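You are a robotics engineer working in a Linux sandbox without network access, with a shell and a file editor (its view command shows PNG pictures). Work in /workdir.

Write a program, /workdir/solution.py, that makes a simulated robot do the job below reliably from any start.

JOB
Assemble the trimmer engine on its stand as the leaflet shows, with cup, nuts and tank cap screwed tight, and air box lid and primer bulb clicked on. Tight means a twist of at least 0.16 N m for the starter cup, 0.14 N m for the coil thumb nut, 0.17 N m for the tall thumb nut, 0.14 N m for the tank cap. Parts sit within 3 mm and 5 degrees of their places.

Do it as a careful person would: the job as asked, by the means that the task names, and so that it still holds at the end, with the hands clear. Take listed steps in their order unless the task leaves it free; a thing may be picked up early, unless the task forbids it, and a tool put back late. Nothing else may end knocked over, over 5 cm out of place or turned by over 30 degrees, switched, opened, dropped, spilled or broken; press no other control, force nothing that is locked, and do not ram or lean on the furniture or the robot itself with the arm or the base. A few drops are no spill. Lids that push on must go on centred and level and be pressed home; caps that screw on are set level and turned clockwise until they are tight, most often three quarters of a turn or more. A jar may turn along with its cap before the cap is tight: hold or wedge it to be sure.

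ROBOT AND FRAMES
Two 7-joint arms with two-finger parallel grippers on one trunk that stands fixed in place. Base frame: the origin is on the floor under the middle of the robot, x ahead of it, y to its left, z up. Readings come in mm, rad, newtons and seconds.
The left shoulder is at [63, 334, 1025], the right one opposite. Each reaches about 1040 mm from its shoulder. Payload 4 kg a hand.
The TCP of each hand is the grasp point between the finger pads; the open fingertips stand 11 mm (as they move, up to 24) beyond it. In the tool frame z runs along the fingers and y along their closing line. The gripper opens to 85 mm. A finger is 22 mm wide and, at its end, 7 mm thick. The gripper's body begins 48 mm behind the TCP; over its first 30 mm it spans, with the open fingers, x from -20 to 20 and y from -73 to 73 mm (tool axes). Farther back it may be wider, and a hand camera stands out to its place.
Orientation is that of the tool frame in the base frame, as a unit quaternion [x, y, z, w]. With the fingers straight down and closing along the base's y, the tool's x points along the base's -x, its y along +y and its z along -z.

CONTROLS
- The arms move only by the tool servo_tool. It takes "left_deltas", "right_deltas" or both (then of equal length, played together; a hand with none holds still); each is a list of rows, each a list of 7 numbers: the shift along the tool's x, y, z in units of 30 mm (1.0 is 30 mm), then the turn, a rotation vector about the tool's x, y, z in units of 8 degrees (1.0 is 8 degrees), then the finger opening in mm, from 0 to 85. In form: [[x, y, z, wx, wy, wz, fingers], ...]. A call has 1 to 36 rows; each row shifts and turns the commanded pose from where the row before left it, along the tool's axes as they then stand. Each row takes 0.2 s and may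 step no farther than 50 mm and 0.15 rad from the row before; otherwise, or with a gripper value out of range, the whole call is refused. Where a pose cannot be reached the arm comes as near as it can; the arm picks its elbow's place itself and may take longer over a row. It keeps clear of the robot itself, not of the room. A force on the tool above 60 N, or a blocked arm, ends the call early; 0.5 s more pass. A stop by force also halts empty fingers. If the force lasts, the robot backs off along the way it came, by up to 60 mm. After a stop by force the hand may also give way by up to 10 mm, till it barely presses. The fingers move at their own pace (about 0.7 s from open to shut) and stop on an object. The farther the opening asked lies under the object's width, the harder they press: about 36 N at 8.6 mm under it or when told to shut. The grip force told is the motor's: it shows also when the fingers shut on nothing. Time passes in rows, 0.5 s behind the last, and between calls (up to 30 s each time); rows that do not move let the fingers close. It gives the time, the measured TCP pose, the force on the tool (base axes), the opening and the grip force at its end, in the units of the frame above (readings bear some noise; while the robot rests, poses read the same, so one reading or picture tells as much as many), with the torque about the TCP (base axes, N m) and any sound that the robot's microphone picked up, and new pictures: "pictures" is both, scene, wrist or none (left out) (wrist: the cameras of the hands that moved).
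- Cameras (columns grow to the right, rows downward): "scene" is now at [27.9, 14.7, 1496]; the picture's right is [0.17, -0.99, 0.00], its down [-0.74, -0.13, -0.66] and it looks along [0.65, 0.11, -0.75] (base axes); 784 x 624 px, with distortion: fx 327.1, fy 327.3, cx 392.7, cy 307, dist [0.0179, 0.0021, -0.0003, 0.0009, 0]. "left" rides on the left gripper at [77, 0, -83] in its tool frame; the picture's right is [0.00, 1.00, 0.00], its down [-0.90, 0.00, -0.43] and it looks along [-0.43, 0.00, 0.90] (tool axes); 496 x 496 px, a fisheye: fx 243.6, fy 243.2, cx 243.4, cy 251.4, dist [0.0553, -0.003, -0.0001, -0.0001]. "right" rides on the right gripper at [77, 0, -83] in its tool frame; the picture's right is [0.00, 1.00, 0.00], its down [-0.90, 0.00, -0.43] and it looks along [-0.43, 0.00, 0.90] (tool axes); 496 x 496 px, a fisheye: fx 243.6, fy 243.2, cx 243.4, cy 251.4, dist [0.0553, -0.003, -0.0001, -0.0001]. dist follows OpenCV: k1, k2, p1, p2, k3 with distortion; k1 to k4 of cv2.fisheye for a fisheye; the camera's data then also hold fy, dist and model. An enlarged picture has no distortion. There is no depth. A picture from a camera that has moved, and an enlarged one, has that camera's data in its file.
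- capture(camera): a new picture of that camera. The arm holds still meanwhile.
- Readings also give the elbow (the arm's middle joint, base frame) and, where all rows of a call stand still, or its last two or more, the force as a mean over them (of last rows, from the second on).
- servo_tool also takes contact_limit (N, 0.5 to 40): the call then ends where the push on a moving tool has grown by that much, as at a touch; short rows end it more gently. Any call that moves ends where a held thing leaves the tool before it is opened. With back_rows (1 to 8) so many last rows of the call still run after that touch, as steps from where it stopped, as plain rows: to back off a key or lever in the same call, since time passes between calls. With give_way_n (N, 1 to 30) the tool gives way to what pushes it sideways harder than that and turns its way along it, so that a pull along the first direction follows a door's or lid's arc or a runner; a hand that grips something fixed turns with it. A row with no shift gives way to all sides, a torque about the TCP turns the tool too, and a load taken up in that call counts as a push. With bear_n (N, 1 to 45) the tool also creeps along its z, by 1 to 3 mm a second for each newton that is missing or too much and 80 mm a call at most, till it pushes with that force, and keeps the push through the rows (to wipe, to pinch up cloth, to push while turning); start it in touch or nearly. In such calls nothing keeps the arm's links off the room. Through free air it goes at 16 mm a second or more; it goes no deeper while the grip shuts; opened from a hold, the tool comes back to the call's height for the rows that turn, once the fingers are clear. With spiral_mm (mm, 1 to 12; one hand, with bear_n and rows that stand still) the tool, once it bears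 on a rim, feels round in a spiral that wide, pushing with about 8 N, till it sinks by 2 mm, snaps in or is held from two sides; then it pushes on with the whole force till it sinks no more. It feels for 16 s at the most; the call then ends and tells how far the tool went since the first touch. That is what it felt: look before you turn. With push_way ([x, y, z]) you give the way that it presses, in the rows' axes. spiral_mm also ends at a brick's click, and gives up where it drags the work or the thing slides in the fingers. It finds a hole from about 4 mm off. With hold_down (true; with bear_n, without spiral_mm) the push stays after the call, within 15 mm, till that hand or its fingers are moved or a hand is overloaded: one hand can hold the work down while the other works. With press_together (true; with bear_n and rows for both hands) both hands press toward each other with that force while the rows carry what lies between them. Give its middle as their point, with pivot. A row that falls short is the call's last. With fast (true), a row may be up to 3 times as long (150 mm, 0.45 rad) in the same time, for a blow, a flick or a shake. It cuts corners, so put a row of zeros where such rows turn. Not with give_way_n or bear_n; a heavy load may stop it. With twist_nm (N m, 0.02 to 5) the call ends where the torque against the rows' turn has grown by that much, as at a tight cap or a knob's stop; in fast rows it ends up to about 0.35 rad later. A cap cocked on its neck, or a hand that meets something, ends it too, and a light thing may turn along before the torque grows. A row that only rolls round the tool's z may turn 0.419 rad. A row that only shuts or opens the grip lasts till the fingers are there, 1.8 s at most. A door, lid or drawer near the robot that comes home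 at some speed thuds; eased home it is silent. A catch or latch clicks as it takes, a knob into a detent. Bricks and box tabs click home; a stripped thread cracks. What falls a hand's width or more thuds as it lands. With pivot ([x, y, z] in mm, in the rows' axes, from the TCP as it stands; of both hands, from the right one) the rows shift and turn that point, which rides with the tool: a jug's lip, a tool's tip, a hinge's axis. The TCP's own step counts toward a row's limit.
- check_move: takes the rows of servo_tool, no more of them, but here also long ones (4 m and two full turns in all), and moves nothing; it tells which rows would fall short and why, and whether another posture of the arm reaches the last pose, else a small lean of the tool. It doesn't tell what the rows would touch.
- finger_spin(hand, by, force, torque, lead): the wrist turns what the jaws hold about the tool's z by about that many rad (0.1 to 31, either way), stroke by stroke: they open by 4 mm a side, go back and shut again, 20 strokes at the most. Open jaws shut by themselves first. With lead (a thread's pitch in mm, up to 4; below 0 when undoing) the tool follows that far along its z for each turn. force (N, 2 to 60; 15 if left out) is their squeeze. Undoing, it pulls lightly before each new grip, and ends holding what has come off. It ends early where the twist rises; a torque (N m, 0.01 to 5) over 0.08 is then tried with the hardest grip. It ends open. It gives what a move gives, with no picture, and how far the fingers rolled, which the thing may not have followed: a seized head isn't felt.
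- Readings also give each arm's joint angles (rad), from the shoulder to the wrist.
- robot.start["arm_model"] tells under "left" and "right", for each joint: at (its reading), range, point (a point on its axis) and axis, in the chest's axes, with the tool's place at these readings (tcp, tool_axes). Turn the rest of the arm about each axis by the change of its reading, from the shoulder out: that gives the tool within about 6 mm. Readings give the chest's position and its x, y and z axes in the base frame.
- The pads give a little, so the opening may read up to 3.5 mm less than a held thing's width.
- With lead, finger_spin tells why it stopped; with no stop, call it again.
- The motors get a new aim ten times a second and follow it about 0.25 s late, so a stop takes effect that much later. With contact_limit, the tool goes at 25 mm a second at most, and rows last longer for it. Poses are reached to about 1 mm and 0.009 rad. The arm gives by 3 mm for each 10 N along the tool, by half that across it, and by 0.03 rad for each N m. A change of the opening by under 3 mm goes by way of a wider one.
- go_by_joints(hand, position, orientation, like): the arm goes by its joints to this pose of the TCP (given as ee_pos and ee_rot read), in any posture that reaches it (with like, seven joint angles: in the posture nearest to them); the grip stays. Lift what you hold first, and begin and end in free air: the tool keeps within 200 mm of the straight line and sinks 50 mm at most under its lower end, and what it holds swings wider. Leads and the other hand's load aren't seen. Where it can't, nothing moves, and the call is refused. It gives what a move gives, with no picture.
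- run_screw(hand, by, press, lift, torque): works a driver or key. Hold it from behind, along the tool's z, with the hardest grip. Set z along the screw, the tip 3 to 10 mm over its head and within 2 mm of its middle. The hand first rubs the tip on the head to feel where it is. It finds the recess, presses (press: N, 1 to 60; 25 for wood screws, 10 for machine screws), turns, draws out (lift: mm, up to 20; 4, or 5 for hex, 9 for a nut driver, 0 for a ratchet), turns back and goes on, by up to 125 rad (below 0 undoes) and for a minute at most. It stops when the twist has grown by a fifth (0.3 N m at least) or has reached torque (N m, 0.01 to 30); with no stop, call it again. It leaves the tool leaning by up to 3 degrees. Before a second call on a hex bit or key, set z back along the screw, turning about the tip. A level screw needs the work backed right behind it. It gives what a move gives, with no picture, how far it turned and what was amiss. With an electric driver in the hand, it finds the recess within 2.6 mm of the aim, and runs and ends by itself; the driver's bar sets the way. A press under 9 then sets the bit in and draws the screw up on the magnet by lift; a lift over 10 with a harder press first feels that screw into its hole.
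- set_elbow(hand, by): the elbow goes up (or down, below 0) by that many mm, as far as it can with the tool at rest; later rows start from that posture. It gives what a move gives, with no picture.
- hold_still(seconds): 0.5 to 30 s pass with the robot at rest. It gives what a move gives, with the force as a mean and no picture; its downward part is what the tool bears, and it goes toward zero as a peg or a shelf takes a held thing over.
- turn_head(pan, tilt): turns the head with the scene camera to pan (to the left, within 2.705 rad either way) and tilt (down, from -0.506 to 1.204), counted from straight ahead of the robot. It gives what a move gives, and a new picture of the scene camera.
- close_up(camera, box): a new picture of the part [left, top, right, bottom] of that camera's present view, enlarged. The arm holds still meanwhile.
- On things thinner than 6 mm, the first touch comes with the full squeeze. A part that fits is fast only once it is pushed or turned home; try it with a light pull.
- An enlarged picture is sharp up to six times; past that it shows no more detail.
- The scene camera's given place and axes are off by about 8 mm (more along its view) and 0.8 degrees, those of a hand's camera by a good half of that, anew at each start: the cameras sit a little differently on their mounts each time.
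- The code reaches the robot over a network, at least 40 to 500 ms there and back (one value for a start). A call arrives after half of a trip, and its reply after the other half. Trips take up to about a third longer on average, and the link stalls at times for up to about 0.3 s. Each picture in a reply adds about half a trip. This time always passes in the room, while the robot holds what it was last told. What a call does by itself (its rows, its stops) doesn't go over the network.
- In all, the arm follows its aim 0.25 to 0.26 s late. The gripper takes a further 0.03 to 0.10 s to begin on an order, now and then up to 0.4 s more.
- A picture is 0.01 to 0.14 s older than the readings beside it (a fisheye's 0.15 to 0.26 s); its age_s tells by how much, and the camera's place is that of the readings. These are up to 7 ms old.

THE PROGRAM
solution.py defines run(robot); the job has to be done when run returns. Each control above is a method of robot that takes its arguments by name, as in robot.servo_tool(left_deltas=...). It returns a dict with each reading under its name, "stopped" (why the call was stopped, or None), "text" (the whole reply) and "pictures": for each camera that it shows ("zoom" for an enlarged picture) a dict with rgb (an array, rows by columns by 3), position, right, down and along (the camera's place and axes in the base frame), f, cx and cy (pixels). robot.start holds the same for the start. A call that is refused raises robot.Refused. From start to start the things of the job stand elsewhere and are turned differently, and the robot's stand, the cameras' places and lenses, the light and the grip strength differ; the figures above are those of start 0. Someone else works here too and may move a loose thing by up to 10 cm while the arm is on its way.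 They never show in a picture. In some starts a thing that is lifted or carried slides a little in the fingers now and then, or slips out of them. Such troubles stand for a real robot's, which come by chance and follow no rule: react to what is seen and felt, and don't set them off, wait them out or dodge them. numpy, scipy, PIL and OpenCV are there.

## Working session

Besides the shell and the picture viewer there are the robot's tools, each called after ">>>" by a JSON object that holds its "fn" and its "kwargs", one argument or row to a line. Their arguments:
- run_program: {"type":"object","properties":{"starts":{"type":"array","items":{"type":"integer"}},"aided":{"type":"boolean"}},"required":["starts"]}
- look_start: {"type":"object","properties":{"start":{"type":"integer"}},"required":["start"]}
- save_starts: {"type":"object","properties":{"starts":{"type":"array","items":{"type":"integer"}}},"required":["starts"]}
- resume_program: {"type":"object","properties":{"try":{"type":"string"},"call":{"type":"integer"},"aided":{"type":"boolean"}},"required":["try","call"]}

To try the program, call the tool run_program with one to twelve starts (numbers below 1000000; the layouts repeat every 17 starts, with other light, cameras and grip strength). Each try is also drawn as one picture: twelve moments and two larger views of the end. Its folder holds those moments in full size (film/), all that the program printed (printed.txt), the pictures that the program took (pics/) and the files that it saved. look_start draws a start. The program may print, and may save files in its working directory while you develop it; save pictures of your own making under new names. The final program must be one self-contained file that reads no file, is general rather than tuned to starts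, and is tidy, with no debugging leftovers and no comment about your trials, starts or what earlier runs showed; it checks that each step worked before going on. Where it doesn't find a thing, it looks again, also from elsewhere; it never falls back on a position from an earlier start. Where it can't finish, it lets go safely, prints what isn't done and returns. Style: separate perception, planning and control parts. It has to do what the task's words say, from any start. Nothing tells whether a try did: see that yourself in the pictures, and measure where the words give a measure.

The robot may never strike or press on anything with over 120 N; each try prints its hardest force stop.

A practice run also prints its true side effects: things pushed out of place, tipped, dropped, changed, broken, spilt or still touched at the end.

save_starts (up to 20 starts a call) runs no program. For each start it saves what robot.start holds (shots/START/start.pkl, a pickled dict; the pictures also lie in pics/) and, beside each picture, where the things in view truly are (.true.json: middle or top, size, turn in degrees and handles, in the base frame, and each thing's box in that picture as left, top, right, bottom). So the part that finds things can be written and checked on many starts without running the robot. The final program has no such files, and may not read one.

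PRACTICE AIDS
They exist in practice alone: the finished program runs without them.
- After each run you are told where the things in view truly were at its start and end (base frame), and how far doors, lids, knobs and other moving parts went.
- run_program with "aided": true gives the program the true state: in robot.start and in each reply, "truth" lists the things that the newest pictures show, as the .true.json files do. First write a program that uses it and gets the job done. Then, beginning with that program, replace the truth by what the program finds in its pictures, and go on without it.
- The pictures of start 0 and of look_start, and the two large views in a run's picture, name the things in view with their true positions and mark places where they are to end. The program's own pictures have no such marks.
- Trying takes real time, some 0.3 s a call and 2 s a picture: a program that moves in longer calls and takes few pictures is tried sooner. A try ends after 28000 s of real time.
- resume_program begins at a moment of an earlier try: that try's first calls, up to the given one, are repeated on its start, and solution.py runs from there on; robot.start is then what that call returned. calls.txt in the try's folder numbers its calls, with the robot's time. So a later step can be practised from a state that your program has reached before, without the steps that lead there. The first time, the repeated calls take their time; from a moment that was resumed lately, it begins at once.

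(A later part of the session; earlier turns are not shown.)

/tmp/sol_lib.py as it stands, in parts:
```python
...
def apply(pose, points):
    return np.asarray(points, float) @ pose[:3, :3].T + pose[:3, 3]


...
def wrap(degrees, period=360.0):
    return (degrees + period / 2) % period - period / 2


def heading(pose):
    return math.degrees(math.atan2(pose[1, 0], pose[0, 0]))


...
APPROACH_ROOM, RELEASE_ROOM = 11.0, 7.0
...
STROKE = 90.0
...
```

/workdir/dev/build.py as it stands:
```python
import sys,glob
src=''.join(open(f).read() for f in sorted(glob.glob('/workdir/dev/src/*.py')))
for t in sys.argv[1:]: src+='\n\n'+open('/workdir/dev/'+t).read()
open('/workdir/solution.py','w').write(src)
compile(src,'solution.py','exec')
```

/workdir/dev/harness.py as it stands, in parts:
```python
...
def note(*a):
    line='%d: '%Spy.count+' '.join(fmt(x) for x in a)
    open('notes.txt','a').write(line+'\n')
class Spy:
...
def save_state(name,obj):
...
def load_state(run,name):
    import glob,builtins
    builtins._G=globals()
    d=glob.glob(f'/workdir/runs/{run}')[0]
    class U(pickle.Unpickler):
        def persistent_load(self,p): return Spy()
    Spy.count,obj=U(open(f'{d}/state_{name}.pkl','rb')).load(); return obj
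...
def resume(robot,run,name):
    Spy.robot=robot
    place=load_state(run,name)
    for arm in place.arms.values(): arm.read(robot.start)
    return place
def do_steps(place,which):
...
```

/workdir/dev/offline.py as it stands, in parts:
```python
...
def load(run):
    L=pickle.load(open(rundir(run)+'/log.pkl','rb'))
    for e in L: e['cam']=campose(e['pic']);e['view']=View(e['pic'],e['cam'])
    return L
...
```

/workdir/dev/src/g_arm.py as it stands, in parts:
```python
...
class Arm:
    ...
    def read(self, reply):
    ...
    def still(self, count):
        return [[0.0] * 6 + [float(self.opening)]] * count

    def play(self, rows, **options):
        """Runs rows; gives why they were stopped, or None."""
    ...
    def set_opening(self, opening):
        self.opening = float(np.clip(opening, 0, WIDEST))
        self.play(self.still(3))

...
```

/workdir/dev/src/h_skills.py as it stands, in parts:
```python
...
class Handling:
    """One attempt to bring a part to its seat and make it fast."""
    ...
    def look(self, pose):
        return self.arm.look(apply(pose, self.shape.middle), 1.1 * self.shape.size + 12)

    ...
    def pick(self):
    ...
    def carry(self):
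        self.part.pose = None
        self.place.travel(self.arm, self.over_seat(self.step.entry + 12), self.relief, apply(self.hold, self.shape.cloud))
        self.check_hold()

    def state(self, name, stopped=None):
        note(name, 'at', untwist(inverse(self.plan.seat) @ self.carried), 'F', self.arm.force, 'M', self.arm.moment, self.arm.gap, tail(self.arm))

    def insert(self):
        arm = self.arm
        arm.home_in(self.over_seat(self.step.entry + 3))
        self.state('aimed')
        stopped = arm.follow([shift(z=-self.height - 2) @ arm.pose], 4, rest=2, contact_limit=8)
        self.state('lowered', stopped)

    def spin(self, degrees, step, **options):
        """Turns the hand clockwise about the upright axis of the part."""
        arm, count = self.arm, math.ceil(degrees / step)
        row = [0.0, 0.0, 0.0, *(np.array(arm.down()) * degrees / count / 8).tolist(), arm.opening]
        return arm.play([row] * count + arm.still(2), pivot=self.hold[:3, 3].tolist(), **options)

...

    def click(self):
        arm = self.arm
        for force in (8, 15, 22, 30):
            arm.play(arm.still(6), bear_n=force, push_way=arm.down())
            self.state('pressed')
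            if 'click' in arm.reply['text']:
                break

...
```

```bash
cd /workdir/runs/017_start0; awk 'NR<=18 || NR>44' notes.txt | cut -c1-220
```

```text
50: #### 1 starter cup left tilt 8.00
51: travelled [0.95 0.38 0.95] [0.15 0.64 -0.04 1.8 0.06 0.52 -0.07] 2.54
52: seen [0.57 -0.02] 0.00 0.91
54: down None [0.78 0.90 0.75]
56: gripped 36.00 [0.07 -0.04 0.28] [-0.62 -0.32 -1.0 -0.23 -0.01 0.25] 0.98
57: travelled [0.27 -0.64 -0.49] [0.45 0.93 0.14 0.91 -0.02 1.2 -0.71] -4.14
58: hold [0.53 0.02 -0.73 0.00 1.5 -0.00] 0.93 36.00
60: aimed at [0.30 -0.05 15.6 -0.11 0.03 0.10] F [-0.26 -0.21 -0.53] M [0.01 -0.04 0.01] 36.00 
61: lowered at [0.10 -0.57 4.6 -0.00 -0.01 0.11] F [-0.10 0.20 0.50] M [0.03 -0.01 -0.01] 36.00 stopped in row 6 (left hand): the force on the tool changed by as much as was asked; 's line, as far along as the tool got
62: stroke at [0.13 -0.04 4.5 0.06 0.10 -90.0] F [-3.2 2.0 2.8] M [0.04 -0.03 0.02] 36.00 
66: stroke at [-0.05 0.18 3.8 -0.19 0.21 -89.7] F [-3.6 1.9 2.5] M [0.04 0.02 0.08] 36.10 
70: stroke at [-0.00 -0.60 2.6 0.06 -0.32 -90.3] F [-2.6 0.45 2.9] M [0.01 -0.01 0.06] 35.80 
74: stroke at [-0.24 -1.2 2.8 0.11 0.22 -90.0] F [-2.6 -2.2 3.2] M [0.01 -0.02 0.04] 36.00 
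78: stroke at [-0.10 -1.1 2.0 0.44 0.36 -90.1] F [-1.3 -3.7 2.5] M [-0.04 0.06 0.03] 35.60 
82: stroke at [-0.20 -1.3 0.92 -0.32 -0.15 -89.7] F [-1.1 -4.2 3.0] M [-0.11 0.04 0.05] 35.30 
86: stroke at [-0.50 -2.8 2.2 -0.59 -0.21 -90.0] F [-0.19 -9.3 3.3] M [-0.16 -0.07 0.05] 34.70 
90: stroke at [-0.06 -0.81 0.12 -0.26 -0.06 -90.1] F [0.50 -9.4 2.6] M [-0.07 -0.15 0.06] 34.80 
94: stroke at [-0.14 -1.5 0.03 -0.49 -0.22 -89.6] F [2.7 -10.8 2.5] M [-0.21 -0.09 0.08] 34.80 
202: stroke at [0.40 0.68 -10.9 -0.67 -0.03 -89.9] F [2.4 -26.9 2.5] M [-0.24 0.12 0.00] 34.60 
206: stroke at [-0.04 -0.80 -9.8 -0.42 -0.13 -90.1] F [2.6 -27.8 2.5] M [-0.36 -0.05 0.03] 34.40 
210: stroke at [0.14 0.06 -9.9 -0.14 -0.10 -90.1] F [2.4 -26.7 2.6] M [-0.36 -0.10 0.03] 34.80 
214: stroke at [-0.17 -0.77 -10.2 -0.10 0.02 -90.0] F [2.7 -28.0 2.5] M [-0.29 -0.02 0.03] 34.90 
218: stroke at [0.03 -1.4 -10.3 -0.17 -0.24 -90.4] F [5.9 -29.7 1.4] M [-0.31 -0.06 0.05] 34.20 
222: tighter at [1.0 -0.69 -10.9 -0.01 -0.10 -2.0] F [5.6 -28.4 -0.32] M [-0.32 -0.08 0.01] 34.60 
223: tighter at [1.0 -0.65 -11.0 0.01 -0.08 -3.7] F [7.7 -29.1 -0.04] M [-0.33 -0.05 0.01] 34.60 
224: tighter at [0.91 -0.64 -11.0 0.03 -0.06 -5.7] F [7.6 -29.1 0.00] M [-0.31 -0.02 -0.01] 34.60 
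225: tighter at [0.88 -0.69 -11.0 0.09 -0.06 -8.1] F [5.0 -28.4 -0.24] M [-0.34 -0.10 0.00] 34.60 
226: tighter at [0.87 -0.69 -11.0 0.01 -0.01 -10.2] F [4.8 -28.4 -0.27] M [-0.34 -0.09 0.02] 34.60 
227: tighter at [0.80 -0.71 -11.0 -0.02 -0.11 -11.9] F [5.4 -28.3 0.23] M [-0.35 -0.08 0.03] 34.60 
230: released [0.18 -0.62 2.9 0.22 -0.87 -0.00] 0.95
230: == state 2 call 230
230: #### 2 coil spacer left tilt 8.00
231: travelled [-0.76 0.09 -0.07] [0.30 0.74 -0.06 1.6 0.07 0.64 -0.05] 3.19
232: seen [-0.03 -0.18] 0.00 0.96
234: down None [-0.83 1.1 -0.27]
236: gripped 12.70 [0.08 0.19 -0.08] [1.2 -0.90 -0.11 -0.02 -0.13 -0.00] 0.93
237: travelled [-2.0 0.68 -1.2] [0.26 1.1 -0.06 0.67 0.04 1.3 0.06] 6.74
238: hold [-0.39 0.03 0.30 -0.01 -1.9 -0.00] 0.84 12.70
241: aimed at [-0.16 -0.22 35.4 0.01 -0.06 -0.24] F [0.15 0.12 0.12] M [-0.03 0.03 0.00] 12.70 
242: lowered at [0.58 -0.18 0.02 -0.12 -0.15 -0.24] F [-1.2 -0.50 3.1] M [-0.01 0.01 -0.03] 12.70 
245: released [-0.10 -0.14 0.26 0.12 0.41 -0.00] 0.89
245: == state 3 call 245
245: #### 3 coil spacer left tilt 20.00
246: travelled [1.5 0.35 0.03] [0.77 0.87 0.18 1.4 0.13 0.62 -0.78] -5.94
247: seen [-0.19 -0.27] 0.00 1.00
249: down None [0.10 -0.68 1.0]
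251: gripped 13.10 [0.02 -0.13 1.1] [0.17 -0.47 -1.2 -0.19 0.23 -0.18] 0.98
252: travelled [0.08 1.6 -2.0] [0.39 0.93 0.02 1.0 0.07 0.86 -0.25] 1.63
253: hold [-0.09 0.02 0.04 -0.01 -0.93 -0.00] 0.96 13.10
254: aimed at [0.49 0.12 35.5 -0.24 0.11 0.12] F [-0.06 -0.33 -0.33] M [0.02 0.01 0.01] 13.10 
255: lowered at [0.74 -0.96 0.16 -0.23 -0.00 0.12] F [-0.46 0.23 2.6] M [0.05 0.03 0.01] 13.10 
258: released [0.02 -0.76 -0.09 -0.03 0.69 0.00] 0.89
258: == state 4 call 258
258: #### 4 ignition coil left tilt 12.00
259: travelled [1.2 0.52 0.28] [0.89 0.90 0.20 1.2 0.04 0.90 -1.1] -7.01
260: seen [0.18 -0.41] 0.26 0.94
262: down None [-0.06 -0.76 0.18]
264: gripped 22.00 [-0.28 0.16 1.3] [0.55 -0.63 -0.87 -0.42 -0.04 0.13] 0.90
265: travelled [2.0 1.5 -1.8] [0.37 1.0 0.08 0.71 0.00 1.2 -0.34] -0.73
266: hold [-0.14 -0.01 -0.04 0.06 0.52 0.00] 0.88 22.00
269: aimed at [-0.05 -0.69 25.3 -0.33 0.02 0.23] F [-0.05 -0.08 -1.2] M [0.00 0.02 0.00] 22.00 
270: lowered at [0.61 -0.65 0.01 -0.10 -0.22 0.25] F [-0.29 -0.43 1.4] M [0.06 -0.03 0.00] 22.00 
273: released [-0.27 -0.37 1.3 -0.61 -0.03 0.20] 0.85
273: == state 5 call 273
```

```bash
cd /workdir; ls runs | head -30; ls runs/001*/pics | head
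```

```text
002_start3
003_start0
004_start0
005_start0
006_start0
007_start0
008_start0
009_start0
010_start0
010_start1
010_start2
011_start3
011_start4
011_start5
011_start6
011_start7
011_start8
011_start9
012_start10
012_start11
012_start12
012_start13
012_start14
012_start15
012_start16
013_start0
014_start0
015_start0
016_start0
017_start0ls: cannot access 'runs/001*/pics': No such file or directory
```

View /workdir/runs/017_start0/film.png

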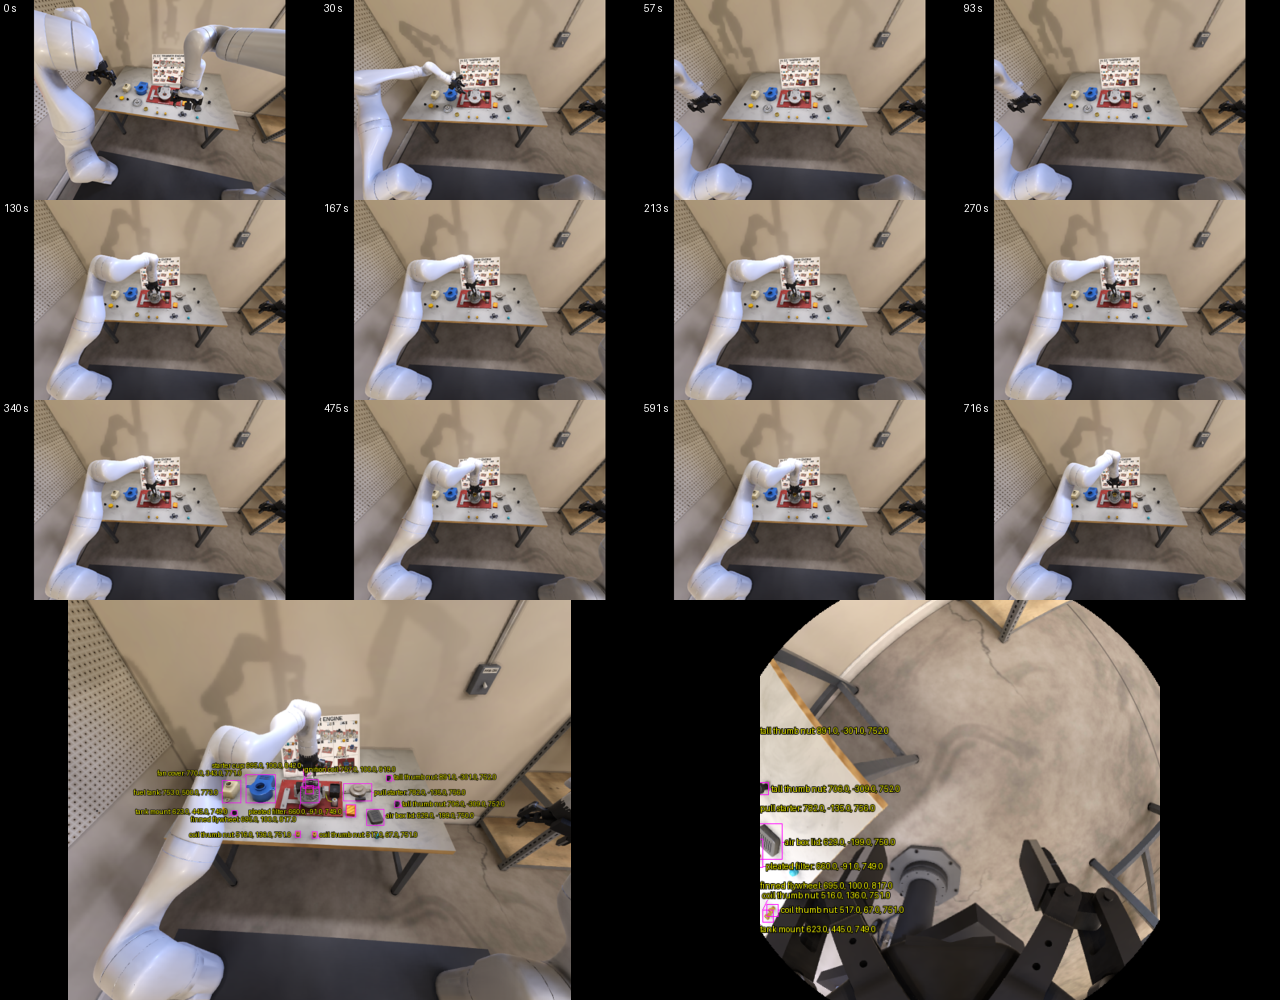

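```bash
cd /workdir/runs; ls 002_start3/pics 003_start0/pics 004_start0/pics | head -60; grep -c . 017_start0/notes.txt; sed -n 18,44p 017_start0/notes.txt | cut -c1-110 | awk 'NR%3==0'
```

```text
002_start3/pics:
000_left.json
000_left.png
000_right.json
000_right.png
000_scene.json
000_scene.png

003_start0/pics:
000_left.json
000_left.png
000_right.json
000_right.png
000_scene.json
000_scene.png
004_scene.json
004_scene.png
005_zoom.json
005_zoom.png
006_zoom.json
006_zoom.png
007_right.json
007_right.png
009_zoom.json
009_zoom.png

004_start0/pics:
000_left.json
000_left.png
000_right.json
000_right.png
000_scene.json
000_scene.png
002_right.json
002_right.png
004_zoom.json
004_zoom.png
005_zoom.json
005_zoom.png
006_zoom.json
006_zoom.png
007_zoom.json
007_zoom.png
008_zoom.json
008_zoom.png
009_zoom.json
009_zoom.png
010_zoom.json
010_zoom.png
011_zoom.json
011_zoom.png
012_zoom.json
012_zoom.png
014_right.json
014_right.png
015_zoom.json
015_zoom.png
016_zoom.json
016_zoom.png
017_zoom.json
90
102: stroke at [-0.11 -0.75 -2.2 0.03 -0.03 -90.1] F [1.8 -11.1 2.0] M [-0.22 -0.14 -0.01] 34.90 
114: stroke at [-0.02 -0.45 -2.7 -0.21 0.05 -90.3] F [0.23 -13.5 3.0] M [-0.16 -0.29 -0.06] 34.70 
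126: stroke at [-0.22 -1.4 -2.8 -0.15 -0.10 -90.0] F [1.9 -15.8 2.8] M [-0.38 0.02 0.03] 34.80 
138: stroke at [-0.08 -0.82 -4.9 -0.10 0.03 -90.0] F [3.2 -17.9 2.6] M [-0.34 -0.12 -0.03] 34.90 
150: stroke at [0.03 -1.5 -5.7 -0.04 0.12 -90.4] F [2.4 -22.7 2.2] M [-0.45 -0.06 0.04] 34.90 
162: stroke at [-0.11 -1.1 -7.2 -0.22 -0.35 -90.3] F [3.3 -24.9 2.8] M [-0.40 -0.06 0.00] 35.00 
174: stroke at [0.11 -0.33 -7.7 -0.26 -0.05 -90.0] F [3.6 -25.3 2.2] M [-0.25 -0.02 0.04] 34.70 
186: stroke at [1.4 6.5 -9.7 0.20 0.45 -90.1] F [-2.8 -20.7 3.7] M [-0.26 -0.11 -0.05] 34.80 
198: stroke at [-0.02 -0.45 -9.5 -0.22 0.07 -90.0] F [2.4 -28.1 2.9] M [-0.34 -0.04 0.02] 34.80 
```

```bash
cd /workdir/runs; python3 -c "
from PIL import Image
import glob
fs=sorted(glob.glob('004_start0/pics/0*_zoom.png'))[:9]
ims=[Image.open(f).resize((330,330)) for f in fs]
W=Image.new('RGB',(990,990))
for i,m in enumerate(ims): W.paste(m,(330*(i%3),330*(i//3)))
W.save('/workdir/dev/m.png')"
```

```text
(no output)
```

View /workdir/dev/m.png

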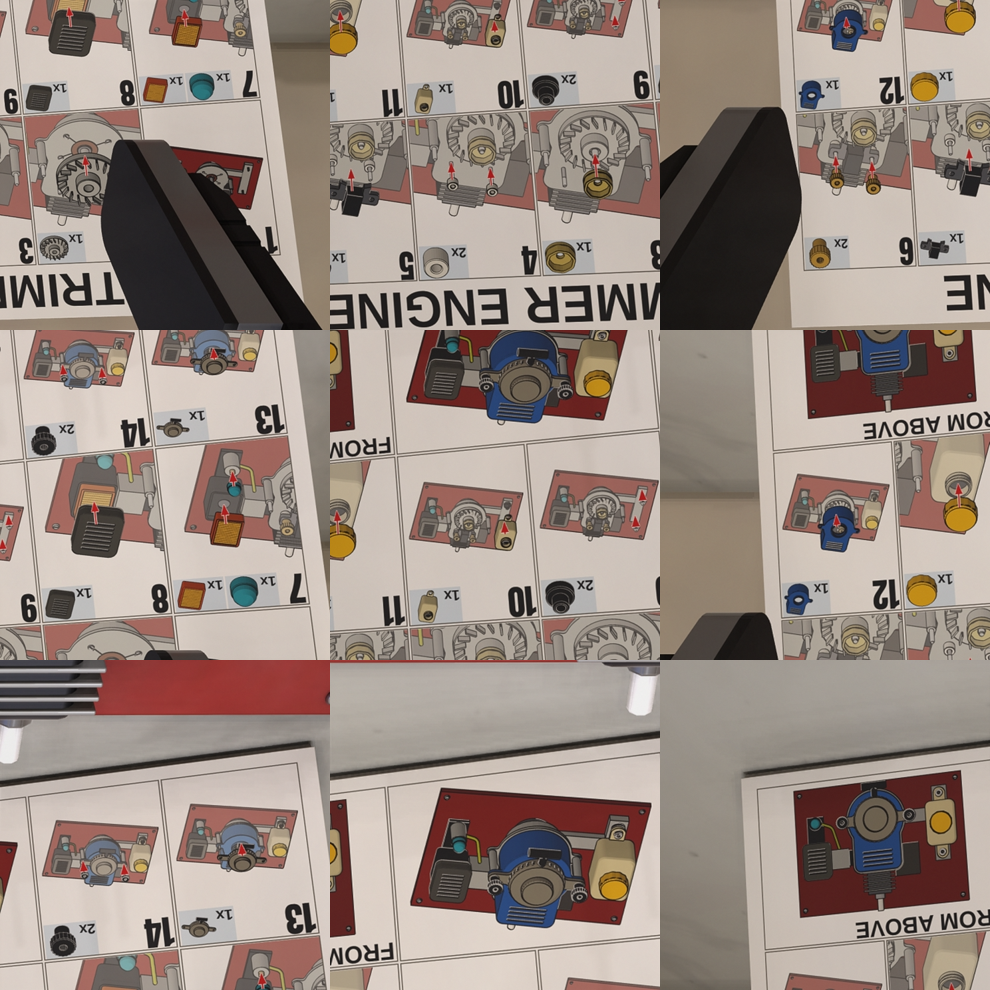

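```bash
cd /workdir/dev; cat > lg.py <<'EOF'
import sys,re
run,a,b=sys.argv[1],int(sys.argv[2]),int(sys.argv[3]); side=sys.argv[4] if len(sys.argv)>4 else 'left'
import glob
t=open(glob.glob(f'/workdir/runs/{run}*')[0]+'/calls.log').read()
for blk in re.split(r'^#',t,flags=re.M)[1:]:
    n=int(blk.split()[0])
    if a<=n<=b:
        g=lambda k:(re.search('^'+side+'_'+k+r': (.*)$',blk,re.M) or [0,''])[1].replace(',','')
        head=re.sub(r"'(pivot|push_way)': \[[^\]]*\]",r'\1',blk.split('\n')[0]).replace("'",'').replace('servo_tool','')
        tail=blk.split('head pan, tilt')[-1].split('\n',1)[1].strip()[:160] if 'head pan' in blk else ''
        print(head[:70],g('ee_pos'),'F',g('mean force') or g('wrist_force'),'M',g('moment'),g('finger_gap'),g('gripper_force'),g('joint angles') if len(sys.argv)>5 else '',tail)
EOF
python3 lg.py 017 82 95 left j; python3 lg.py 017 214 229 left j
```

```text
82  {left_deltas: 14 rows, pivot, bear_n: 3, push_way, twist_nm: 0.12} [694.6 100.8 860.3] F [-1.11 -4.21 3.0] M [-0.11 0.04 0.05] 35.3 30.3 [0.176 0.995 -0.311 0.902 0.162 1.176 0.827] 
83  {left_deltas: 3 rows} [694.6 100.8 860.3] F [0.11 -0.12 -0.19] M [-0.03 -0.01 0.02] 42.5 0.0 [0.176 0.995 -0.311 0.901 0.161 1.178 0.827] 
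84  {left_deltas: 14 rows} [694.7 104.1 860.9] F [0.34 -2.49 0.19] M [-0.11 0.0 0.02] 42.5 1.5 [0.449 0.953 0.154 0.948 -0.03 1.14 -0.705] 
85  {left_deltas: 3 rows} [695.5 100.0 861.9] F [3.26 -5.95 -0.27] M [-0.14 -0.04 0.0] 34.7 30.0 [0.452 0.958 0.154 0.934 -0.03 1.15 -0.709] 
86  {left_deltas: 14 rows, pivot, bear_n: 3, push_way, twist_nm: 0.12} [695.1 99.5 861.6] F [-0.19 -9.27 3.34] M [-0.16 -0.07 0.05] 34.7 30.0 [0.175 0.995 -0.312 0.899 0.157 1.178 0.836] 
87  {left_deltas: 3 rows} [695.1 99.5 861.6] F [-0.03 -0.38 -0.1] M [0.01 0.01 0.02] 42.2 0.2 [0.176 0.995 -0.312 0.899 0.157 1.178 0.833] 
88  {left_deltas: 14 rows} [692.6 103.4 858.7] F [-0.52 -3.71 -0.92] M [-0.1 -0.01 -0.01] 42.1 2.1 [0.45 0.953 0.155 0.955 -0.033 1.136 -0.702] 
89  {left_deltas: 3 rows} [693.9 99.7 859.8] F [2.79 -7.35 -0.05] M [-0.12 -0.06 -0.03] 34.8 30.8 [0.45 0.962 0.152 0.934 -0.035 1.152 -0.7] 
90  {left_deltas: 14 rows, pivot, bear_n: 3, push_way, twist_nm: 0.12} [694.5 101.3 859.5] F [0.5 -9.44 2.65] M [-0.07 -0.15 0.06] 34.8 30.5 [0.176 0.995 -0.307 0.904 0.159 1.175 0.836] 
91  {left_deltas: 3 rows} [694.5 101.3 859.5] F [-0.01 -0.21 0.05] M [0.01 0.0 0.02] 42.3 0.0 [0.178 0.995 -0.307 0.904 0.161 1.175 0.833] 
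92  {left_deltas: 14 rows} [692.9 103.4 858.6] F [-0.22 -5.02 -0.16] M [-0.1 -0.03 -0.03] 42.7 2.2 [0.452 0.955 0.159 0.953 -0.031 1.138 -0.703] 
93  {left_deltas: 3 rows} [694.3 99.7 859.7] F [1.98 -8.5 -0.09] M [-0.14 -0.03 -0.01] 34.8 29.9 [0.456 0.955 0.157 0.951 -0.033 1.133 -0.703] 
94  {left_deltas: 14 rows, pivot, bear_n: 3, push_way, twist_nm: 0.12} [694.7 100.8 859.4] F [2.67 -10.8 2.5] M [-0.21 -0.09 0.08] 34.8 29.9 [0.176 0.995 -0.309 0.906 0.157 1.171 0.827] 
95  {left_deltas: 3 rows} [694.7 100.8 859.4] F [-0.07 -0.38 -0.12] M [0.0 0.0 -0.02] 42.4 0.0 [0.176 0.995 -0.307 0.906 0.159 1.173 0.826] 
214  {left_deltas: 14 rows, pivot, bear_n: 3, push_way, twist_nm: 0.12 [694.4 101.2 849.2] F [2.68 -27.96 2.55] M [-0.29 -0.02 0.03] 34.9 29.2 [0.175 1.007 -0.314 0.913 0.171 1.157 0.829] 
215  {left_deltas: 3 rows} [694.5 101.7 849.1] F [-0.2 -0.36 -0.22] M [-0.01 0.0 -0.08] 42.3 0.1 [0.175 1.007 -0.314 0.913 0.173 1.157 0.827] 
216  {left_deltas: 14 rows} [693.2 105.3 848.0] F [1.13 -21.4 -2.38] M [-0.17 0.0 -0.04] 45.2 9.4 [0.447 0.97 0.154 0.955 -0.03 1.127 -0.696] 
217  {left_deltas: 3 rows} [694.5 99.9 849.3] F [6.59 -26.15 -0.65] M [-0.03 -0.12 -0.05] 34.7 35.0 [0.449 0.967 0.15 0.956 -0.031 1.119 -0.695] 
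218  {left_deltas: 14 rows, pivot, bear_n: 3, push_way, twist_nm: 0.12 [694.8 100.8 849.1] F [5.89 -29.73 1.36] M [-0.31 -0.06 0.05] 34.2 35.3 [0.171 1.005 -0.318 0.918 0.171 1.152 0.836] 
219  {left_deltas: 3 rows} [694.8 100.7 849.1] F [0.02 -0.25 -0.06] M [-0.02 -0.03 0.01] 41.9 0.1 [0.173 1.007 -0.318 0.916 0.173 1.152 0.834] 
220  {left_deltas: 14 rows} [692.3 104.8 847.5] F [1.5 -22.64 -0.66] M [-0.22 -0.02 -0.1] 45.2 10.9 [0.45 0.969 0.155 0.958 -0.031 1.126 -0.703] 
221  {left_deltas: 3 rows} [693.8 99.7 848.5] F [5.87 -26.88 -0.26] M [-0.26 0.01 -0.02] 34.6 30.0 [0.452 0.97 0.152 0.953 -0.033 1.122 -0.702] 
222  {left_deltas: 4 rows, pivot} [693.8 99.7 848.5] F [5.61 -28.42 -0.32] M [-0.32 -0.08 0.01] 34.6 29.8 [0.445 0.965 0.143 0.962 -0.03 1.114 -0.67] 
223  {left_deltas: 4 rows, pivot} [693.8 99.8 848.4] F [7.74 -29.1 -0.04] M [-0.33 -0.05 0.01] 34.6 30.1 [0.442 0.963 0.134 0.967 -0.024 1.107 -0.641] 
224  {left_deltas: 4 rows, pivot} [693.7 99.8 848.4] F [7.56 -29.13 0.0] M [-0.31 -0.02 -0.01] 34.6 30.0 [0.436 0.96 0.124 0.972 -0.019 1.101 -0.609] 
225  {left_deltas: 4 rows, pivot} [693.7 99.8 848.4] F [4.99 -28.35 -0.24] M [-0.34 -0.1 0.0] 34.6 30.1 [0.428 0.958 0.112 0.976 -0.014 1.096 -0.567] 
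226  {left_deltas: 4 rows, pivot} [693.7 99.9 848.4] F [4.8 -28.43 -0.27] M [-0.34 -0.09 0.02] 34.6 30.5 [0.422 0.956 0.101 0.981 -0.009 1.089 -0.534] 
227  {left_deltas: 4 rows, pivot} [693.6 99.9 848.4] F [5.43 -28.26 0.23] M [-0.35 -0.08 0.03] 34.6 30.4 [0.417 0.953 0.093 0.988 -0.005 1.084 -0.504] 
228  {left_deltas: 3 rows} [693.7 100.9 848.6] F [0.13 -0.14 -0.14] M [-0.01 -0.01 0.0] 41.8 0.0 [0.417 0.953 0.093 0.986 -0.003 1.084 -0.506] 
229  {left_deltas: 8 rows} [695.8 126.2 890.7] F [-0.07 0.06 0.4] M [-0.02 -0.02 -0.01] 42.1 0.0 [0.394 0.918 0.108 0.92 0.009 1.21 -0.494] 
```

```bash
cd /workdir/dev; grep -v '^left_\|^right_\|^chest\|^time_s\|^head\|^#\|^left joints' ../runs/017_start0/calls.log | sort | uniq -c | sort -rn | head; cat > sh.py <<'EOF'
import sys,pickle,glob,numpy as np,cv2
run=glob.glob(f'/workdir/runs/{sys.argv[1]}*')[0]
size=int(sys.argv[2]); ims=[]
for n in sys.argv[3:]:
    v=pickle.load(open(f'{run}/v{int(n):03d}.pkl','rb')); im=cv2.resize(np.ascontiguousarray(v['rgb']),(size,size),interpolation=cv2.INTER_AREA)
    im=(255*(im/255.)**0.75).astype(np.uint8); cv2.putText(im,n,(4,16),0,0.55,(255,255,0),2); ims.append(im)
c=min(len(ims),max(1,1300//size))
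while len(ims)%c: ims.append(np.zeros_like(ims[0]))
cv2.imwrite('/workdir/dev/m.png',np.vstack([np.hstack(ims[i:i+c]) for i in range(0,len(ims),c)])[...,::-1])
EOF
python3 sh.py 017 430 230 245 273
```

```text
      2 5.71 times; it has an f, cx and cy of its own
      2 2.35 times; it has an f, cx and cy of its own
      1 stopped in row 6 (left hand): the force on the tool changed by as much as was asked; the commanded pose now lies on the row's line, as far along as the tool got
      1 5.85 times; it has an f, cx and cy of its own
      1 5.84 times; it has an f, cx and cy of its own
      1 5.81 times; it has an f, cx and cy of its own
      1 5.79 times; it has an f, cx and cy of its own
      1 5.73 times; it has an f, cx and cy of its own
      1 5.72 times; it has an f, cx and cy of its own
      1 4.80 times; it has an f, cx and cy of its own
```

View /workdir/dev/m.png

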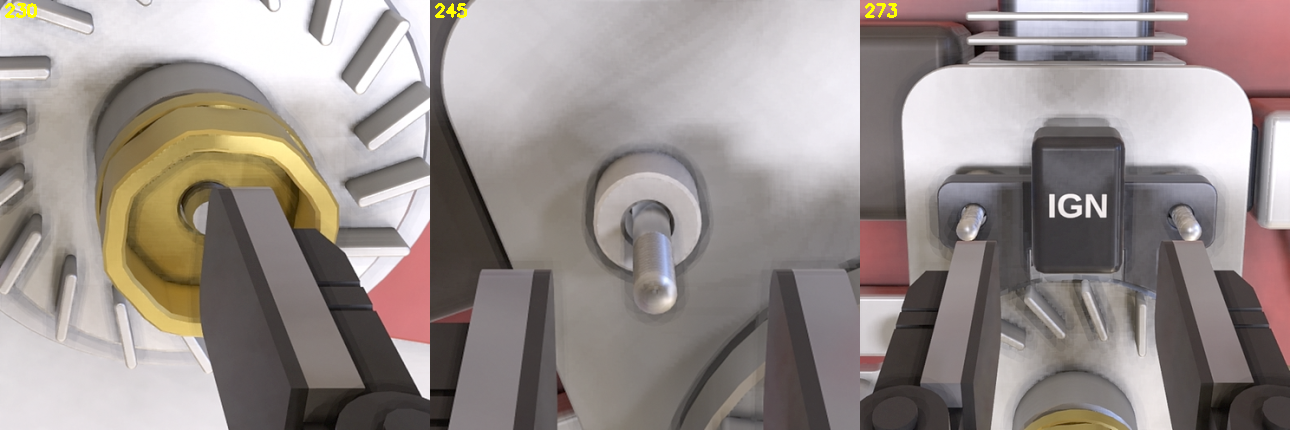

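```bash
cd /workdir/dev; python3 - <<'EOF'
p='src/h_skills.py'; s=open(p).read()
a=s.index('    def spin('); b=s.index('    def click(')
s=s[:a]+'''    def spin(self, degrees, step, rise=0.0, **options):
        """Turns the hand clockwise about the upright axis of the part."""
        arm, count = self.arm, math.ceil(abs(degrees) / step)
        down = np.array(arm.down())
        row = [*(-down * rise / count / 30).tolist(), *(down * degrees / count / 8).tolist(), arm.opening]
        return arm.play([row] * count + arm.still(2), pivot=self.hold[:3, 3].tolist(), **options)

    def screw(self, strokes=14, least=2.5):
        arm, start = self.arm, self.height
        for stroke in range(strokes):
            self.look(self.carried)
            before = self.height
            stopped = self.spin(STROKE, 8, bear_n=3, push_way=arm.down(), twist_nm=0.12)
            self.state('stroke %.1f' % before)
            if stopped:
                break
            arm.set_opening(self.width + RELEASE_ROOM)
            self.spin(-STROKE, 8, rise=max(start - 0.28 * (stroke + 1), least) + 0.9 - self.height)
            arm.set_opening(self.width - 9)

'''+s[b:]
open(p,'w').write(s)
EOF
cat > x2.py <<'EOF'
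def run(robot):
    place=resume(robot,'015_start0','1')
    h=Handling(place,place.parts[1]); h.pick(); h.carry(); h.insert(); h.screw(16)
    save_state('cup',(place,h))
EOF
python3 build.py harness.py x2.py
```

```text
(no output)
```

>>> {"fn": "resume_program", "kwargs": {
  "try": "015_start0",
  "call": 50
}}

```text
start 0: the program ran to its end; ended at 286 s after 68 calls; force stops 0; side effects: en cup is still touched; picture: runs/018_start0/film.png
truly, at the start (base frame, mm): finned flywheel middle [601.0, 340.0, 754.0], turned -71.0 degrees; coil spacer middle [579.0, 146.0, 745.0], turned -87.0 degrees; coil spacer middle [609.0, -23.0, 745.0], turned -116.0 degrees; ignition coil middle [540.0, -74.0, 749.0], turned -75.0 degrees; fan cover middle [770.0, 343.0, 771.0], turned -95.0 degrees; pull starter middle [782.0, -135.0, 756.0], turned -82.0 degrees; pleated filter middle [660.0, -91.0, 749.0], turned -95.0 degrees; tank mount middle [623.0, 445.0, 749.0], turned -109.0 degrees; tank mount middle [641.0, 565.0, 749.0], turned -112.0 degrees; fuel tank middle [753.0, 500.0, 773.0], turned -98.0 degrees; starter cup middle [540.0, 243.0, 748.0], turned -104.0 degrees; coil thumb nut middle [516.0, 136.0, 751.0], turned -110.0 degrees; coil thumb nut middle [517.0, 67.0, 751.0], turned -129.0 degrees; tall thumb nut middle [706.0, -309.0, 752.0], turned -94.0 degrees; tall thumb nut middle [891.0, -301.0, 752.0], turned -60.0 degrees; air box lid middle [629.0, -199.0, 750.0], turned -75.0 degrees
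truly, at the end (base frame, mm): finned flywheel middle [695.0, 100.0, 817.0], turned -84.0 degrees; coil spacer middle [579.0, 146.0, 745.0], turned -87.0 degrees; coil spacer middle [609.0, -23.0, 745.0], turned -116.0 degrees; ignition coil middle [540.0, -74.0, 749.0], turned -75.0 degrees; fan cover middle [770.0, 343.0, 771.0], turned -95.0 degrees; pull starter middle [782.0, -135.0, 756.0], turned -82.0 degrees; pleated filter middle [660.0, -91.0, 749.0], turned -95.0 degrees; tank mount middle [623.0, 445.0, 749.0], turned -109.0 degrees; tank mount middle [641.0, 565.0, 749.0], turned -112.0 degrees; fuel tank middle [753.0, 500.0, 773.0], turned -98.0 degrees; starter cup middle [695.0, 100.0, 840.0], turned -57.0 degrees; coil thumb nut middle [516.0, 136.0, 751.0], turned -110.0 degrees; coil thumb nut middle [517.0, 67.0, 751.0], turned -129.0 degrees; tall thumb nut middle [706.0, -309.0, 752.0], turned -94.0 degrees; tall thumb nut middle [891.0, -301.0, 752.0], turned -60.0 degrees; air box lid middle [629.0, -199.0, 750.0], turned -75.0 degrees
```

```bash
cd /workdir/dev; tail -n +7 ../runs/018_start0/notes.txt | cut -c1-260; python3 lg.py 018 110 118
```

```text
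60: aimed at [0.14 0.22 15.9 0.08 0.06 -0.33] F [-0.27 -0.21 -0.49] M [0.01 -0.04 0.01] 35.80 
61: lowered at [0.13 -0.59 4.8 0.08 0.06 -0.33] F [-4.4 -0.84 6.6] M [-0.05 0.02 0.02] 35.80 stopped in row 7 (left hand): the force on the tool changed by as much as was asked; 's line, as far along as the tool got
63: stroke 5.1 at [0.01 -0.27 4.6 0.11 0.24 -90.6] F [-3.8 1.5 2.9] M [0.00 -0.04 0.02] 35.80 
68: stroke 5.4 at [-0.03 -0.01 5.0 -0.14 0.34 -90.4] F [-1.6 1.5 2.8] M [0.03 0.06 0.03] 35.80 
73: stroke 4.7 at [0.01 0.48 4.2 -0.34 0.55 -90.4] F [-1.6 2.6 3.2] M [0.01 0.08 0.02] 35.80 
78: stroke 3.1 at [0.12 0.19 2.5 -0.01 0.28 -90.6] F [-3.2 2.6 3.1] M [0.03 0.08 0.01] 36.00 
83: stroke 3.2 at [0.05 0.28 3.1 -0.22 0.50 -90.4] F [-1.7 1.5 2.5] M [0.00 0.01 0.03] 36.00 
88: stroke 2.9 at [0.04 -0.16 2.6 -0.38 0.42 -90.6] F [-0.64 -0.33 3.0] M [0.02 0.06 0.02] 35.90 
93: stroke 5.0 at [-0.04 0.20 4.6 -0.43 0.31 -90.4] F [-0.30 -1.3 3.1] M [-0.02 0.04 0.07] 35.90 
98: stroke 4.0 at [0.19 0.19 3.9 0.02 0.42 -90.4] F [-0.05 -1.3 3.1] M [-0.02 0.05 0.02] 36.10 
103: stroke 3.5 at [0.23 0.62 3.4 -0.04 0.55 -90.8] F [-0.63 0.86 2.9] M [0.02 0.07 0.04] 36.20 
108: stroke 2.1 at [0.16 -0.00 1.6 0.00 0.68 -90.7] F [-0.37 -1.0 3.3] M [0.01 -0.02 0.01] 36.00 
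113: stroke 3.9 at [0.24 0.71 3.6 0.20 0.48 -90.6] F [-0.73 0.62 2.9] M [0.01 0.07 0.04] 36.10 
118: stroke 2.2 at [-0.50 0.62 2.1 -0.09 0.61 -72.7] F [0.00 -0.10 -0.20] M [-0.03 0.00 -0.17] 35.80 stopped in row 11 (left hand): the torque grew by the amount asked; the commanded pose is now the measured one
118: == state cup call 118
110  {left_deltas: 14 rows, pivot} [692.2 99.8 863.0] F [-0.03 0.26 0.2] M [-0.01 -0.01 -0.03] 42.0 0.0  
111  {left_deltas: 3 rows} [692.5 99.0 863.2] F [0.78 -1.48 0.47] M [-0.04 0.0 -0.01] 36.1 32.0  
112 close_up {camera: left, box: [186, 230, 314, 359]}  F  M     
113  {left_deltas: 14 rows, pivot, bear_n: 3, push_way, twist_nm: 0.12 [694.2 102.7 862.9] F [-0.73 0.62 2.85] M [0.01 0.07 0.04] 36.1 32.8  
114  {left_deltas: 3 rows} [694.2 102.8 862.9] F [0.22 -0.02 0.15] M [0.02 0.0 0.01] 42.0 0.1  
115  {left_deltas: 14 rows, pivot} [691.9 99.3 861.0] F [-0.11 0.27 -0.19] M [-0.01 -0.01 0.0] 42.0 0.0  
116  {left_deltas: 3 rows} [692.0 99.1 861.4] F [0.24 -0.29 0.17] M [0.01 0.0 0.01] 35.8 32.2  
117 close_up {camera: left, box: [186, 230, 314, 359]}  F  M     
118  {left_deltas: 14 rows, pivot, bear_n: 3, push_way, twist_nm: 0.12 [693.1 102.2 861.4] F [0.0 -0.1 -0.2] M [-0.03 0.0 -0.17] 35.8 32.4  stopped in row 11 (left hand): the torque grew by the amount asked; the commanded pose is now the measured one
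```

```bash
cd /workdir/dev; cat > x2.py <<'EOF'
def run(robot):
    Spy.robot=robot
    place,h=load_state('018_start0','cup'); arm=h.arm; arm.read(robot.start)
    def tr():
        r=arm.robot.capture(camera='left')
        return [t for t in r.get('truth',[]) if 'cup' in str(t) or 'flyw' in str(t)]
    h.state('start'); note(tr())
    for k in range(24):
        h.spin(2,1); arm.play(arm.still(2)); h.state('t')
        if k%6==5: note([(t.get('turn'),t.get('middle')) if isinstance(t,dict) else t for t in tr()])
EOF
python3 build.py harness.py x2.py
```

```text
(no output)
```

>>> {"fn": "resume_program", "kwargs": {
  "try": "018_start0",
  "call": 118,
  "aided": true
}}

```text
start 0: the program ran to its end; ended at 361 s after 53 calls; force stops 0; side effects: en cup is still touched; picture: runs/019_start0/film.png
truly, at the start (base frame, mm): finned flywheel middle [601.0, 340.0, 754.0], turned -71.0 degrees; coil spacer middle [579.0, 146.0, 745.0], turned -87.0 degrees; coil spacer middle [609.0, -23.0, 745.0], turned -116.0 degrees; ignition coil middle [540.0, -74.0, 749.0], turned -75.0 degrees; fan cover middle [770.0, 343.0, 771.0], turned -95.0 degrees; pull starter middle [782.0, -135.0, 756.0], turned -82.0 degrees; pleated filter middle [660.0, -91.0, 749.0], turned -95.0 degrees; tank mount middle [623.0, 445.0, 749.0], turned -109.0 degrees; tank mount middle [641.0, 565.0, 749.0], turned -112.0 degrees; fuel tank middle [753.0, 500.0, 773.0], turned -98.0 degrees; starter cup middle [540.0, 243.0, 748.0], turned -104.0 degrees; coil thumb nut middle [516.0, 136.0, 751.0], turned -110.0 degrees; coil thumb nut middle [517.0, 67.0, 751.0], turned -129.0 degrees; tall thumb nut middle [706.0, -309.0, 752.0], turned -94.0 degrees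; tall thumb nut middle [891.0, -301.0, 752.0], turned -60.0 degrees; air box lid middle [629.0, -199.0, 750.0], turned -75.0 degrees
truly, at the end (base frame, mm): finned flywheel middle [695.0, 100.0, 817.0], turned -84.0 degrees; coil spacer middle [579.0, 146.0, 745.0], turned -87.0 degrees; coil spacer middle [609.0, -23.0, 745.0], turned -116.0 degrees; ignition coil middle [540.0, -74.0, 749.0], turned -75.0 degrees; fan cover middle [770.0, 343.0, 771.0], turned -95.0 degrees; pull starter middle [782.0, -135.0, 756.0], turned -82.0 degrees; pleated filter middle [660.0, -91.0, 749.0], turned -95.0 degrees; tank mount middle [623.0, 445.0, 749.0], turned -109.0 degrees; tank mount middle [641.0, 565.0, 749.0], turned -112.0 degrees; fuel tank middle [753.0, 500.0, 773.0], turned -98.0 degrees; starter cup middle [695.0, 100.0, 840.0], turned -74.0 degrees; coil thumb nut middle [516.0, 136.0, 751.0], turned -110.0 degrees; coil thumb nut middle [517.0, 67.0, 751.0], turned -129.0 degrees; tall thumb nut middle [706.0, -309.0, 752.0], turned -94.0 degrees; tall thumb nut middle [891.0, -301.0, 752.0], turned -60.0 degrees; air box lid middle [629.0, -199.0, 750.0], turned -75.0 degrees
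```

```bash
cd /workdir/dev; cut -c1-330 ../runs/019_start0/notes.txt;  grep -v '^left_\|^right_\|^chest\|^time_s\|^head\|^#\|^left joints' ../runs/019_start0/calls.log | cut -c1-200 | sort | uniq -c | sort -rn | head
```

```text
118: start at [-0.04 0.56 4.5 0.33 0.56 -73.4] F [0.00 0.60 0.60] M [0.01 0.01 -0.18] 36.10 stopped in row 11 (left hand): the torque grew by the amount asked; the commanded pose is now the measured one
119: [{'name': 'finned flywheel', 'centre': [695.0, 100.0, 817.0], 'size': [88.0, 88.0, 29.0], 'yaw': -84.0, 'tilt': 0, 'foot_top_z': [803.0, 832.0]}, {'name': 'starter cup', 'centre': [695.0, 100.0, 840.0], 'size': [36.0, 36.0, 16.0], 'yaw': -57.0, 'tilt': 0, 'foot_top_z': [832.0, 848.0]}]
121: t at [0.02 0.63 4.5 0.33 0.65 -74.6] F [0.23 -0.13 -0.04] M [0.01 -0.01 0.14] 36.10 
123: t at [0.06 0.57 4.5 0.32 0.60 -76.5] F [-0.20 0.12 0.02] M [0.00 -0.02 0.18] 36.10 
125: t at [0.03 0.69 4.5 0.35 0.65 -78.5] F [-0.24 -0.25 0.18] M [-0.03 0.03 0.21] 36.10 
127: t at [0.05 0.68 4.5 0.38 0.69 -80.6] F [-0.22 0.27 0.13] M [-0.01 -0.01 0.16] 36.10 
129: t at [0.14 0.70 4.5 0.36 0.62 -82.7] F [0.06 -0.22 0.01] M [0.02 0.01 0.22] 36.10 
131: t at [0.15 0.69 4.5 0.38 0.66 -84.6] F [-0.14 0.22 -0.02] M [-0.02 0.02 0.23] 36.10 
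132: [(None, None), (None, None)]
134: t at [-0.03 0.65 4.1 0.36 0.60 -86.4] F [-0.49 0.14 -0.36] M [0.00 0.00 0.24] 36.10 
136: t at [-0.05 0.77 4.1 0.37 0.66 -88.3] F [-0.08 0.05 0.09] M [0.01 -0.01 0.24] 36.10 
138: t at [-0.03 0.76 4.1 0.39 0.69 -90.4] F [-0.35 0.12 0.05] M [0.02 0.00 0.28] 36.10 
140: t at [0.03 0.56 4.1 0.51 0.71 -92.0] F [-0.54 2.6 -0.15] M [0.02 -0.01 0.36] 36.10 
142: t at [-0.08 -0.06 4.6 0.54 0.74 -94.2] F [-0.15 -0.33 0.33] M [0.01 -0.01 0.34] 36.10 
144: t at [0.02 0.47 4.6 0.56 0.76 -96.4] F [-0.46 0.58 0.05] M [0.01 -0.02 0.27] 36.10 
145: [(None, None), (None, None)]
147: t at [-0.04 -0.05 4.6 0.65 0.63 -98.4] F [-0.12 -0.84 0.01] M [-0.02 -0.02 0.24] 36.10 
149: t at [0.01 0.39 4.6 0.65 0.67 -100.3] F [-0.47 0.51 0.37] M [0.03 -0.03 0.23] 35.50 
151: t at [-0.00 -0.04 4.6 0.75 0.52 -102.6] F [0.11 -0.60 0.11] M [0.00 -0.02 0.17] 35.50 
153: t at [0.02 -0.01 4.6 0.68 0.28 -104.9] F [0.12 -2.6 2.1] M [-0.01 -0.01 0.01] 35.20 
155: t at [0.44 0.69 4.3 0.76 0.13 -106.9] F [2.3 -1.4 0.23] M [0.00 -0.09 0.03] 35.20 
157: t at [0.41 0.76 4.3 0.56 0.82 -108.7] F [0.12 -0.05 0.09] M [0.04 -0.04 0.22] 34.90 
158: [(None, None), (None, None)]
160: t at [0.66 0.98 4.3 0.62 0.70 -110.4] F [-0.36 0.33 0.04] M [0.00 -0.01 0.38] 34.90 
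162: t at [0.92 1.2 4.5 0.61 0.75 -112.1] F [-0.03 0.38 0.27] M [-0.03 0.01 0.56] 35.30 
164: t at [0.69 0.70 4.5 0.79 0.57 -113.9] F [2.1 1.6 -0.25] M [0.02 0.03 0.54] 35.30 
166: t at [0.61 0.55 4.5 0.70 0.34 -116.0] F [2.4 0.94 0.16] M [0.01 -0.04 0.47] 35.80 
168: t at [0.13 -0.00 4.3 0.64 0.21 -118.2] F [2.4 1.1 0.14] M [-0.02 -0.21 0.41] 35.80 
170: t at [-0.07 -0.11 4.4 0.32 0.19 -120.3] F [3.0 0.00 0.20] M [-0.02 -0.19 0.41] 36.00 
171: [(None, None), (None, None)]
      5 taken
```

```bash
cd /workdir/dev; python3 - <<'EOF'
p='src/h_skills.py'; s=open(p).read()
a=s.index('    def screw('); b=s.index('    def click(')
s=s[:a]+'''    def regrip(self, degrees, height):
        self.arm.set_opening(self.width + RELEASE_ROOM)
        self.spin(-degrees, 8, rise=height - self.height)
        self.arm.set_opening(0)

    def screw(self):
        arm, start = self.arm, self.height
        for stroke in range(24):
            before = arm.pose
            stopped = self.spin(STROKE, 8, bear_n=3, push_way=arm.down(), twist_nm=0.1)
            self.state('stroke')
            self.regrip(wrap(heading(before) - heading(arm.pose)), max(start - 0.33 * (stroke + 1), 0) + 0.5)
            if stopped:
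                break
        for k in range(self.extra):
            self.spin(3, 1.5)
            r = arm.robot.capture(camera=arm.side)
            self.state('t %s' % [(t['yaw'], t['foot_top_z'][0]) for t in r.get('truth', []) if np.linalg.norm(np.array(t['centre']) - apply(self.plan.seat, self.shape.middle)) < 6])

'''+s[b:]
open(p,'w').write(s)
EOF
cat > x2.py <<'EOF'
def run(robot):
    place=resume(robot,'017_start0','5')
    Handling.extra=22
    do_steps(place,[5])
EOF
python3 build.py harness.py x2.py
```

```text
(no output)
```

>>> {"fn": "resume_program", "kwargs": {
  "try": "017_start0",
  "call": 273,
  "aided": true
}}

```text
start 0: the program ran to its end; ended at 1051 s after 154 calls; force stops 0; side effects: none; picture: runs/020_start0/film.png
truly, at the start (base frame, mm): finned flywheel middle [601.0, 340.0, 754.0], turned -71.0 degrees; coil spacer middle [579.0, 146.0, 745.0], turned -87.0 degrees; coil spacer middle [609.0, -23.0, 745.0], turned -116.0 degrees; ignition coil middle [540.0, -74.0, 749.0], turned -75.0 degrees; fan cover middle [770.0, 343.0, 771.0], turned -95.0 degrees; pull starter middle [782.0, -135.0, 756.0], turned -82.0 degrees; pleated filter middle [660.0, -91.0, 749.0], turned -95.0 degrees; tank mount middle [623.0, 445.0, 749.0], turned -109.0 degrees; tank mount middle [641.0, 565.0, 749.0], turned -112.0 degrees; fuel tank middle [753.0, 500.0, 773.0], turned -98.0 degrees; starter cup middle [540.0, 243.0, 748.0], turned -104.0 degrees; coil thumb nut middle [516.0, 136.0, 751.0], turned -110.0 degrees; coil thumb nut middle [517.0, 67.0, 751.0], turned -129.0 degrees; tall thumb nut middle [706.0, -309.0, 752.0], turned -94.0 degrees; tall thumb nut middle [891.0, -301.0, 752.0], turned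 -60.0 degrees; air box lid middle [629.0, -199.0, 750.0], turned -75.0 degrees
truly, at the end (base frame, mm): finned flywheel middle [695.0, 100.0, 817.0], turned -176.0 degrees; coil spacer middle [757.0, 126.0, 805.0], turned -87.0 degrees; coil spacer middle [757.0, 74.0, 805.0], turned -124.0 degrees; ignition coil middle [540.0, -74.0, 749.0], turned -75.0 degrees; fan cover middle [770.0, 343.0, 771.0], turned -95.0 degrees; pull starter middle [782.0, -135.0, 756.0], turned -82.0 degrees; pleated filter middle [660.0, -91.0, 749.0], turned -95.0 degrees; tank mount middle [623.0, 445.0, 749.0], turned -109.0 degrees; fuel tank middle [753.0, 500.0, 773.0], turned -98.0 degrees; starter cup middle [695.0, 100.0, 842.0], turned 138.0 degrees; coil thumb nut middle [757.0, 126.0, 829.0], turned -35.0 degrees; coil thumb nut middle [517.0, 67.0, 751.0], turned -129.0 degrees; tall thumb nut middle [706.0, -309.0, 752.0], turned -94.0 degrees; tall thumb nut middle [891.0, -301.0, 752.0], turned -60.0 degrees; air box lid middle [629.0, -199.0, 750.0], turned -75.0 degrees; primer bulb middle [529.0, -195.0, 750.0], turned -121.0 degrees
```

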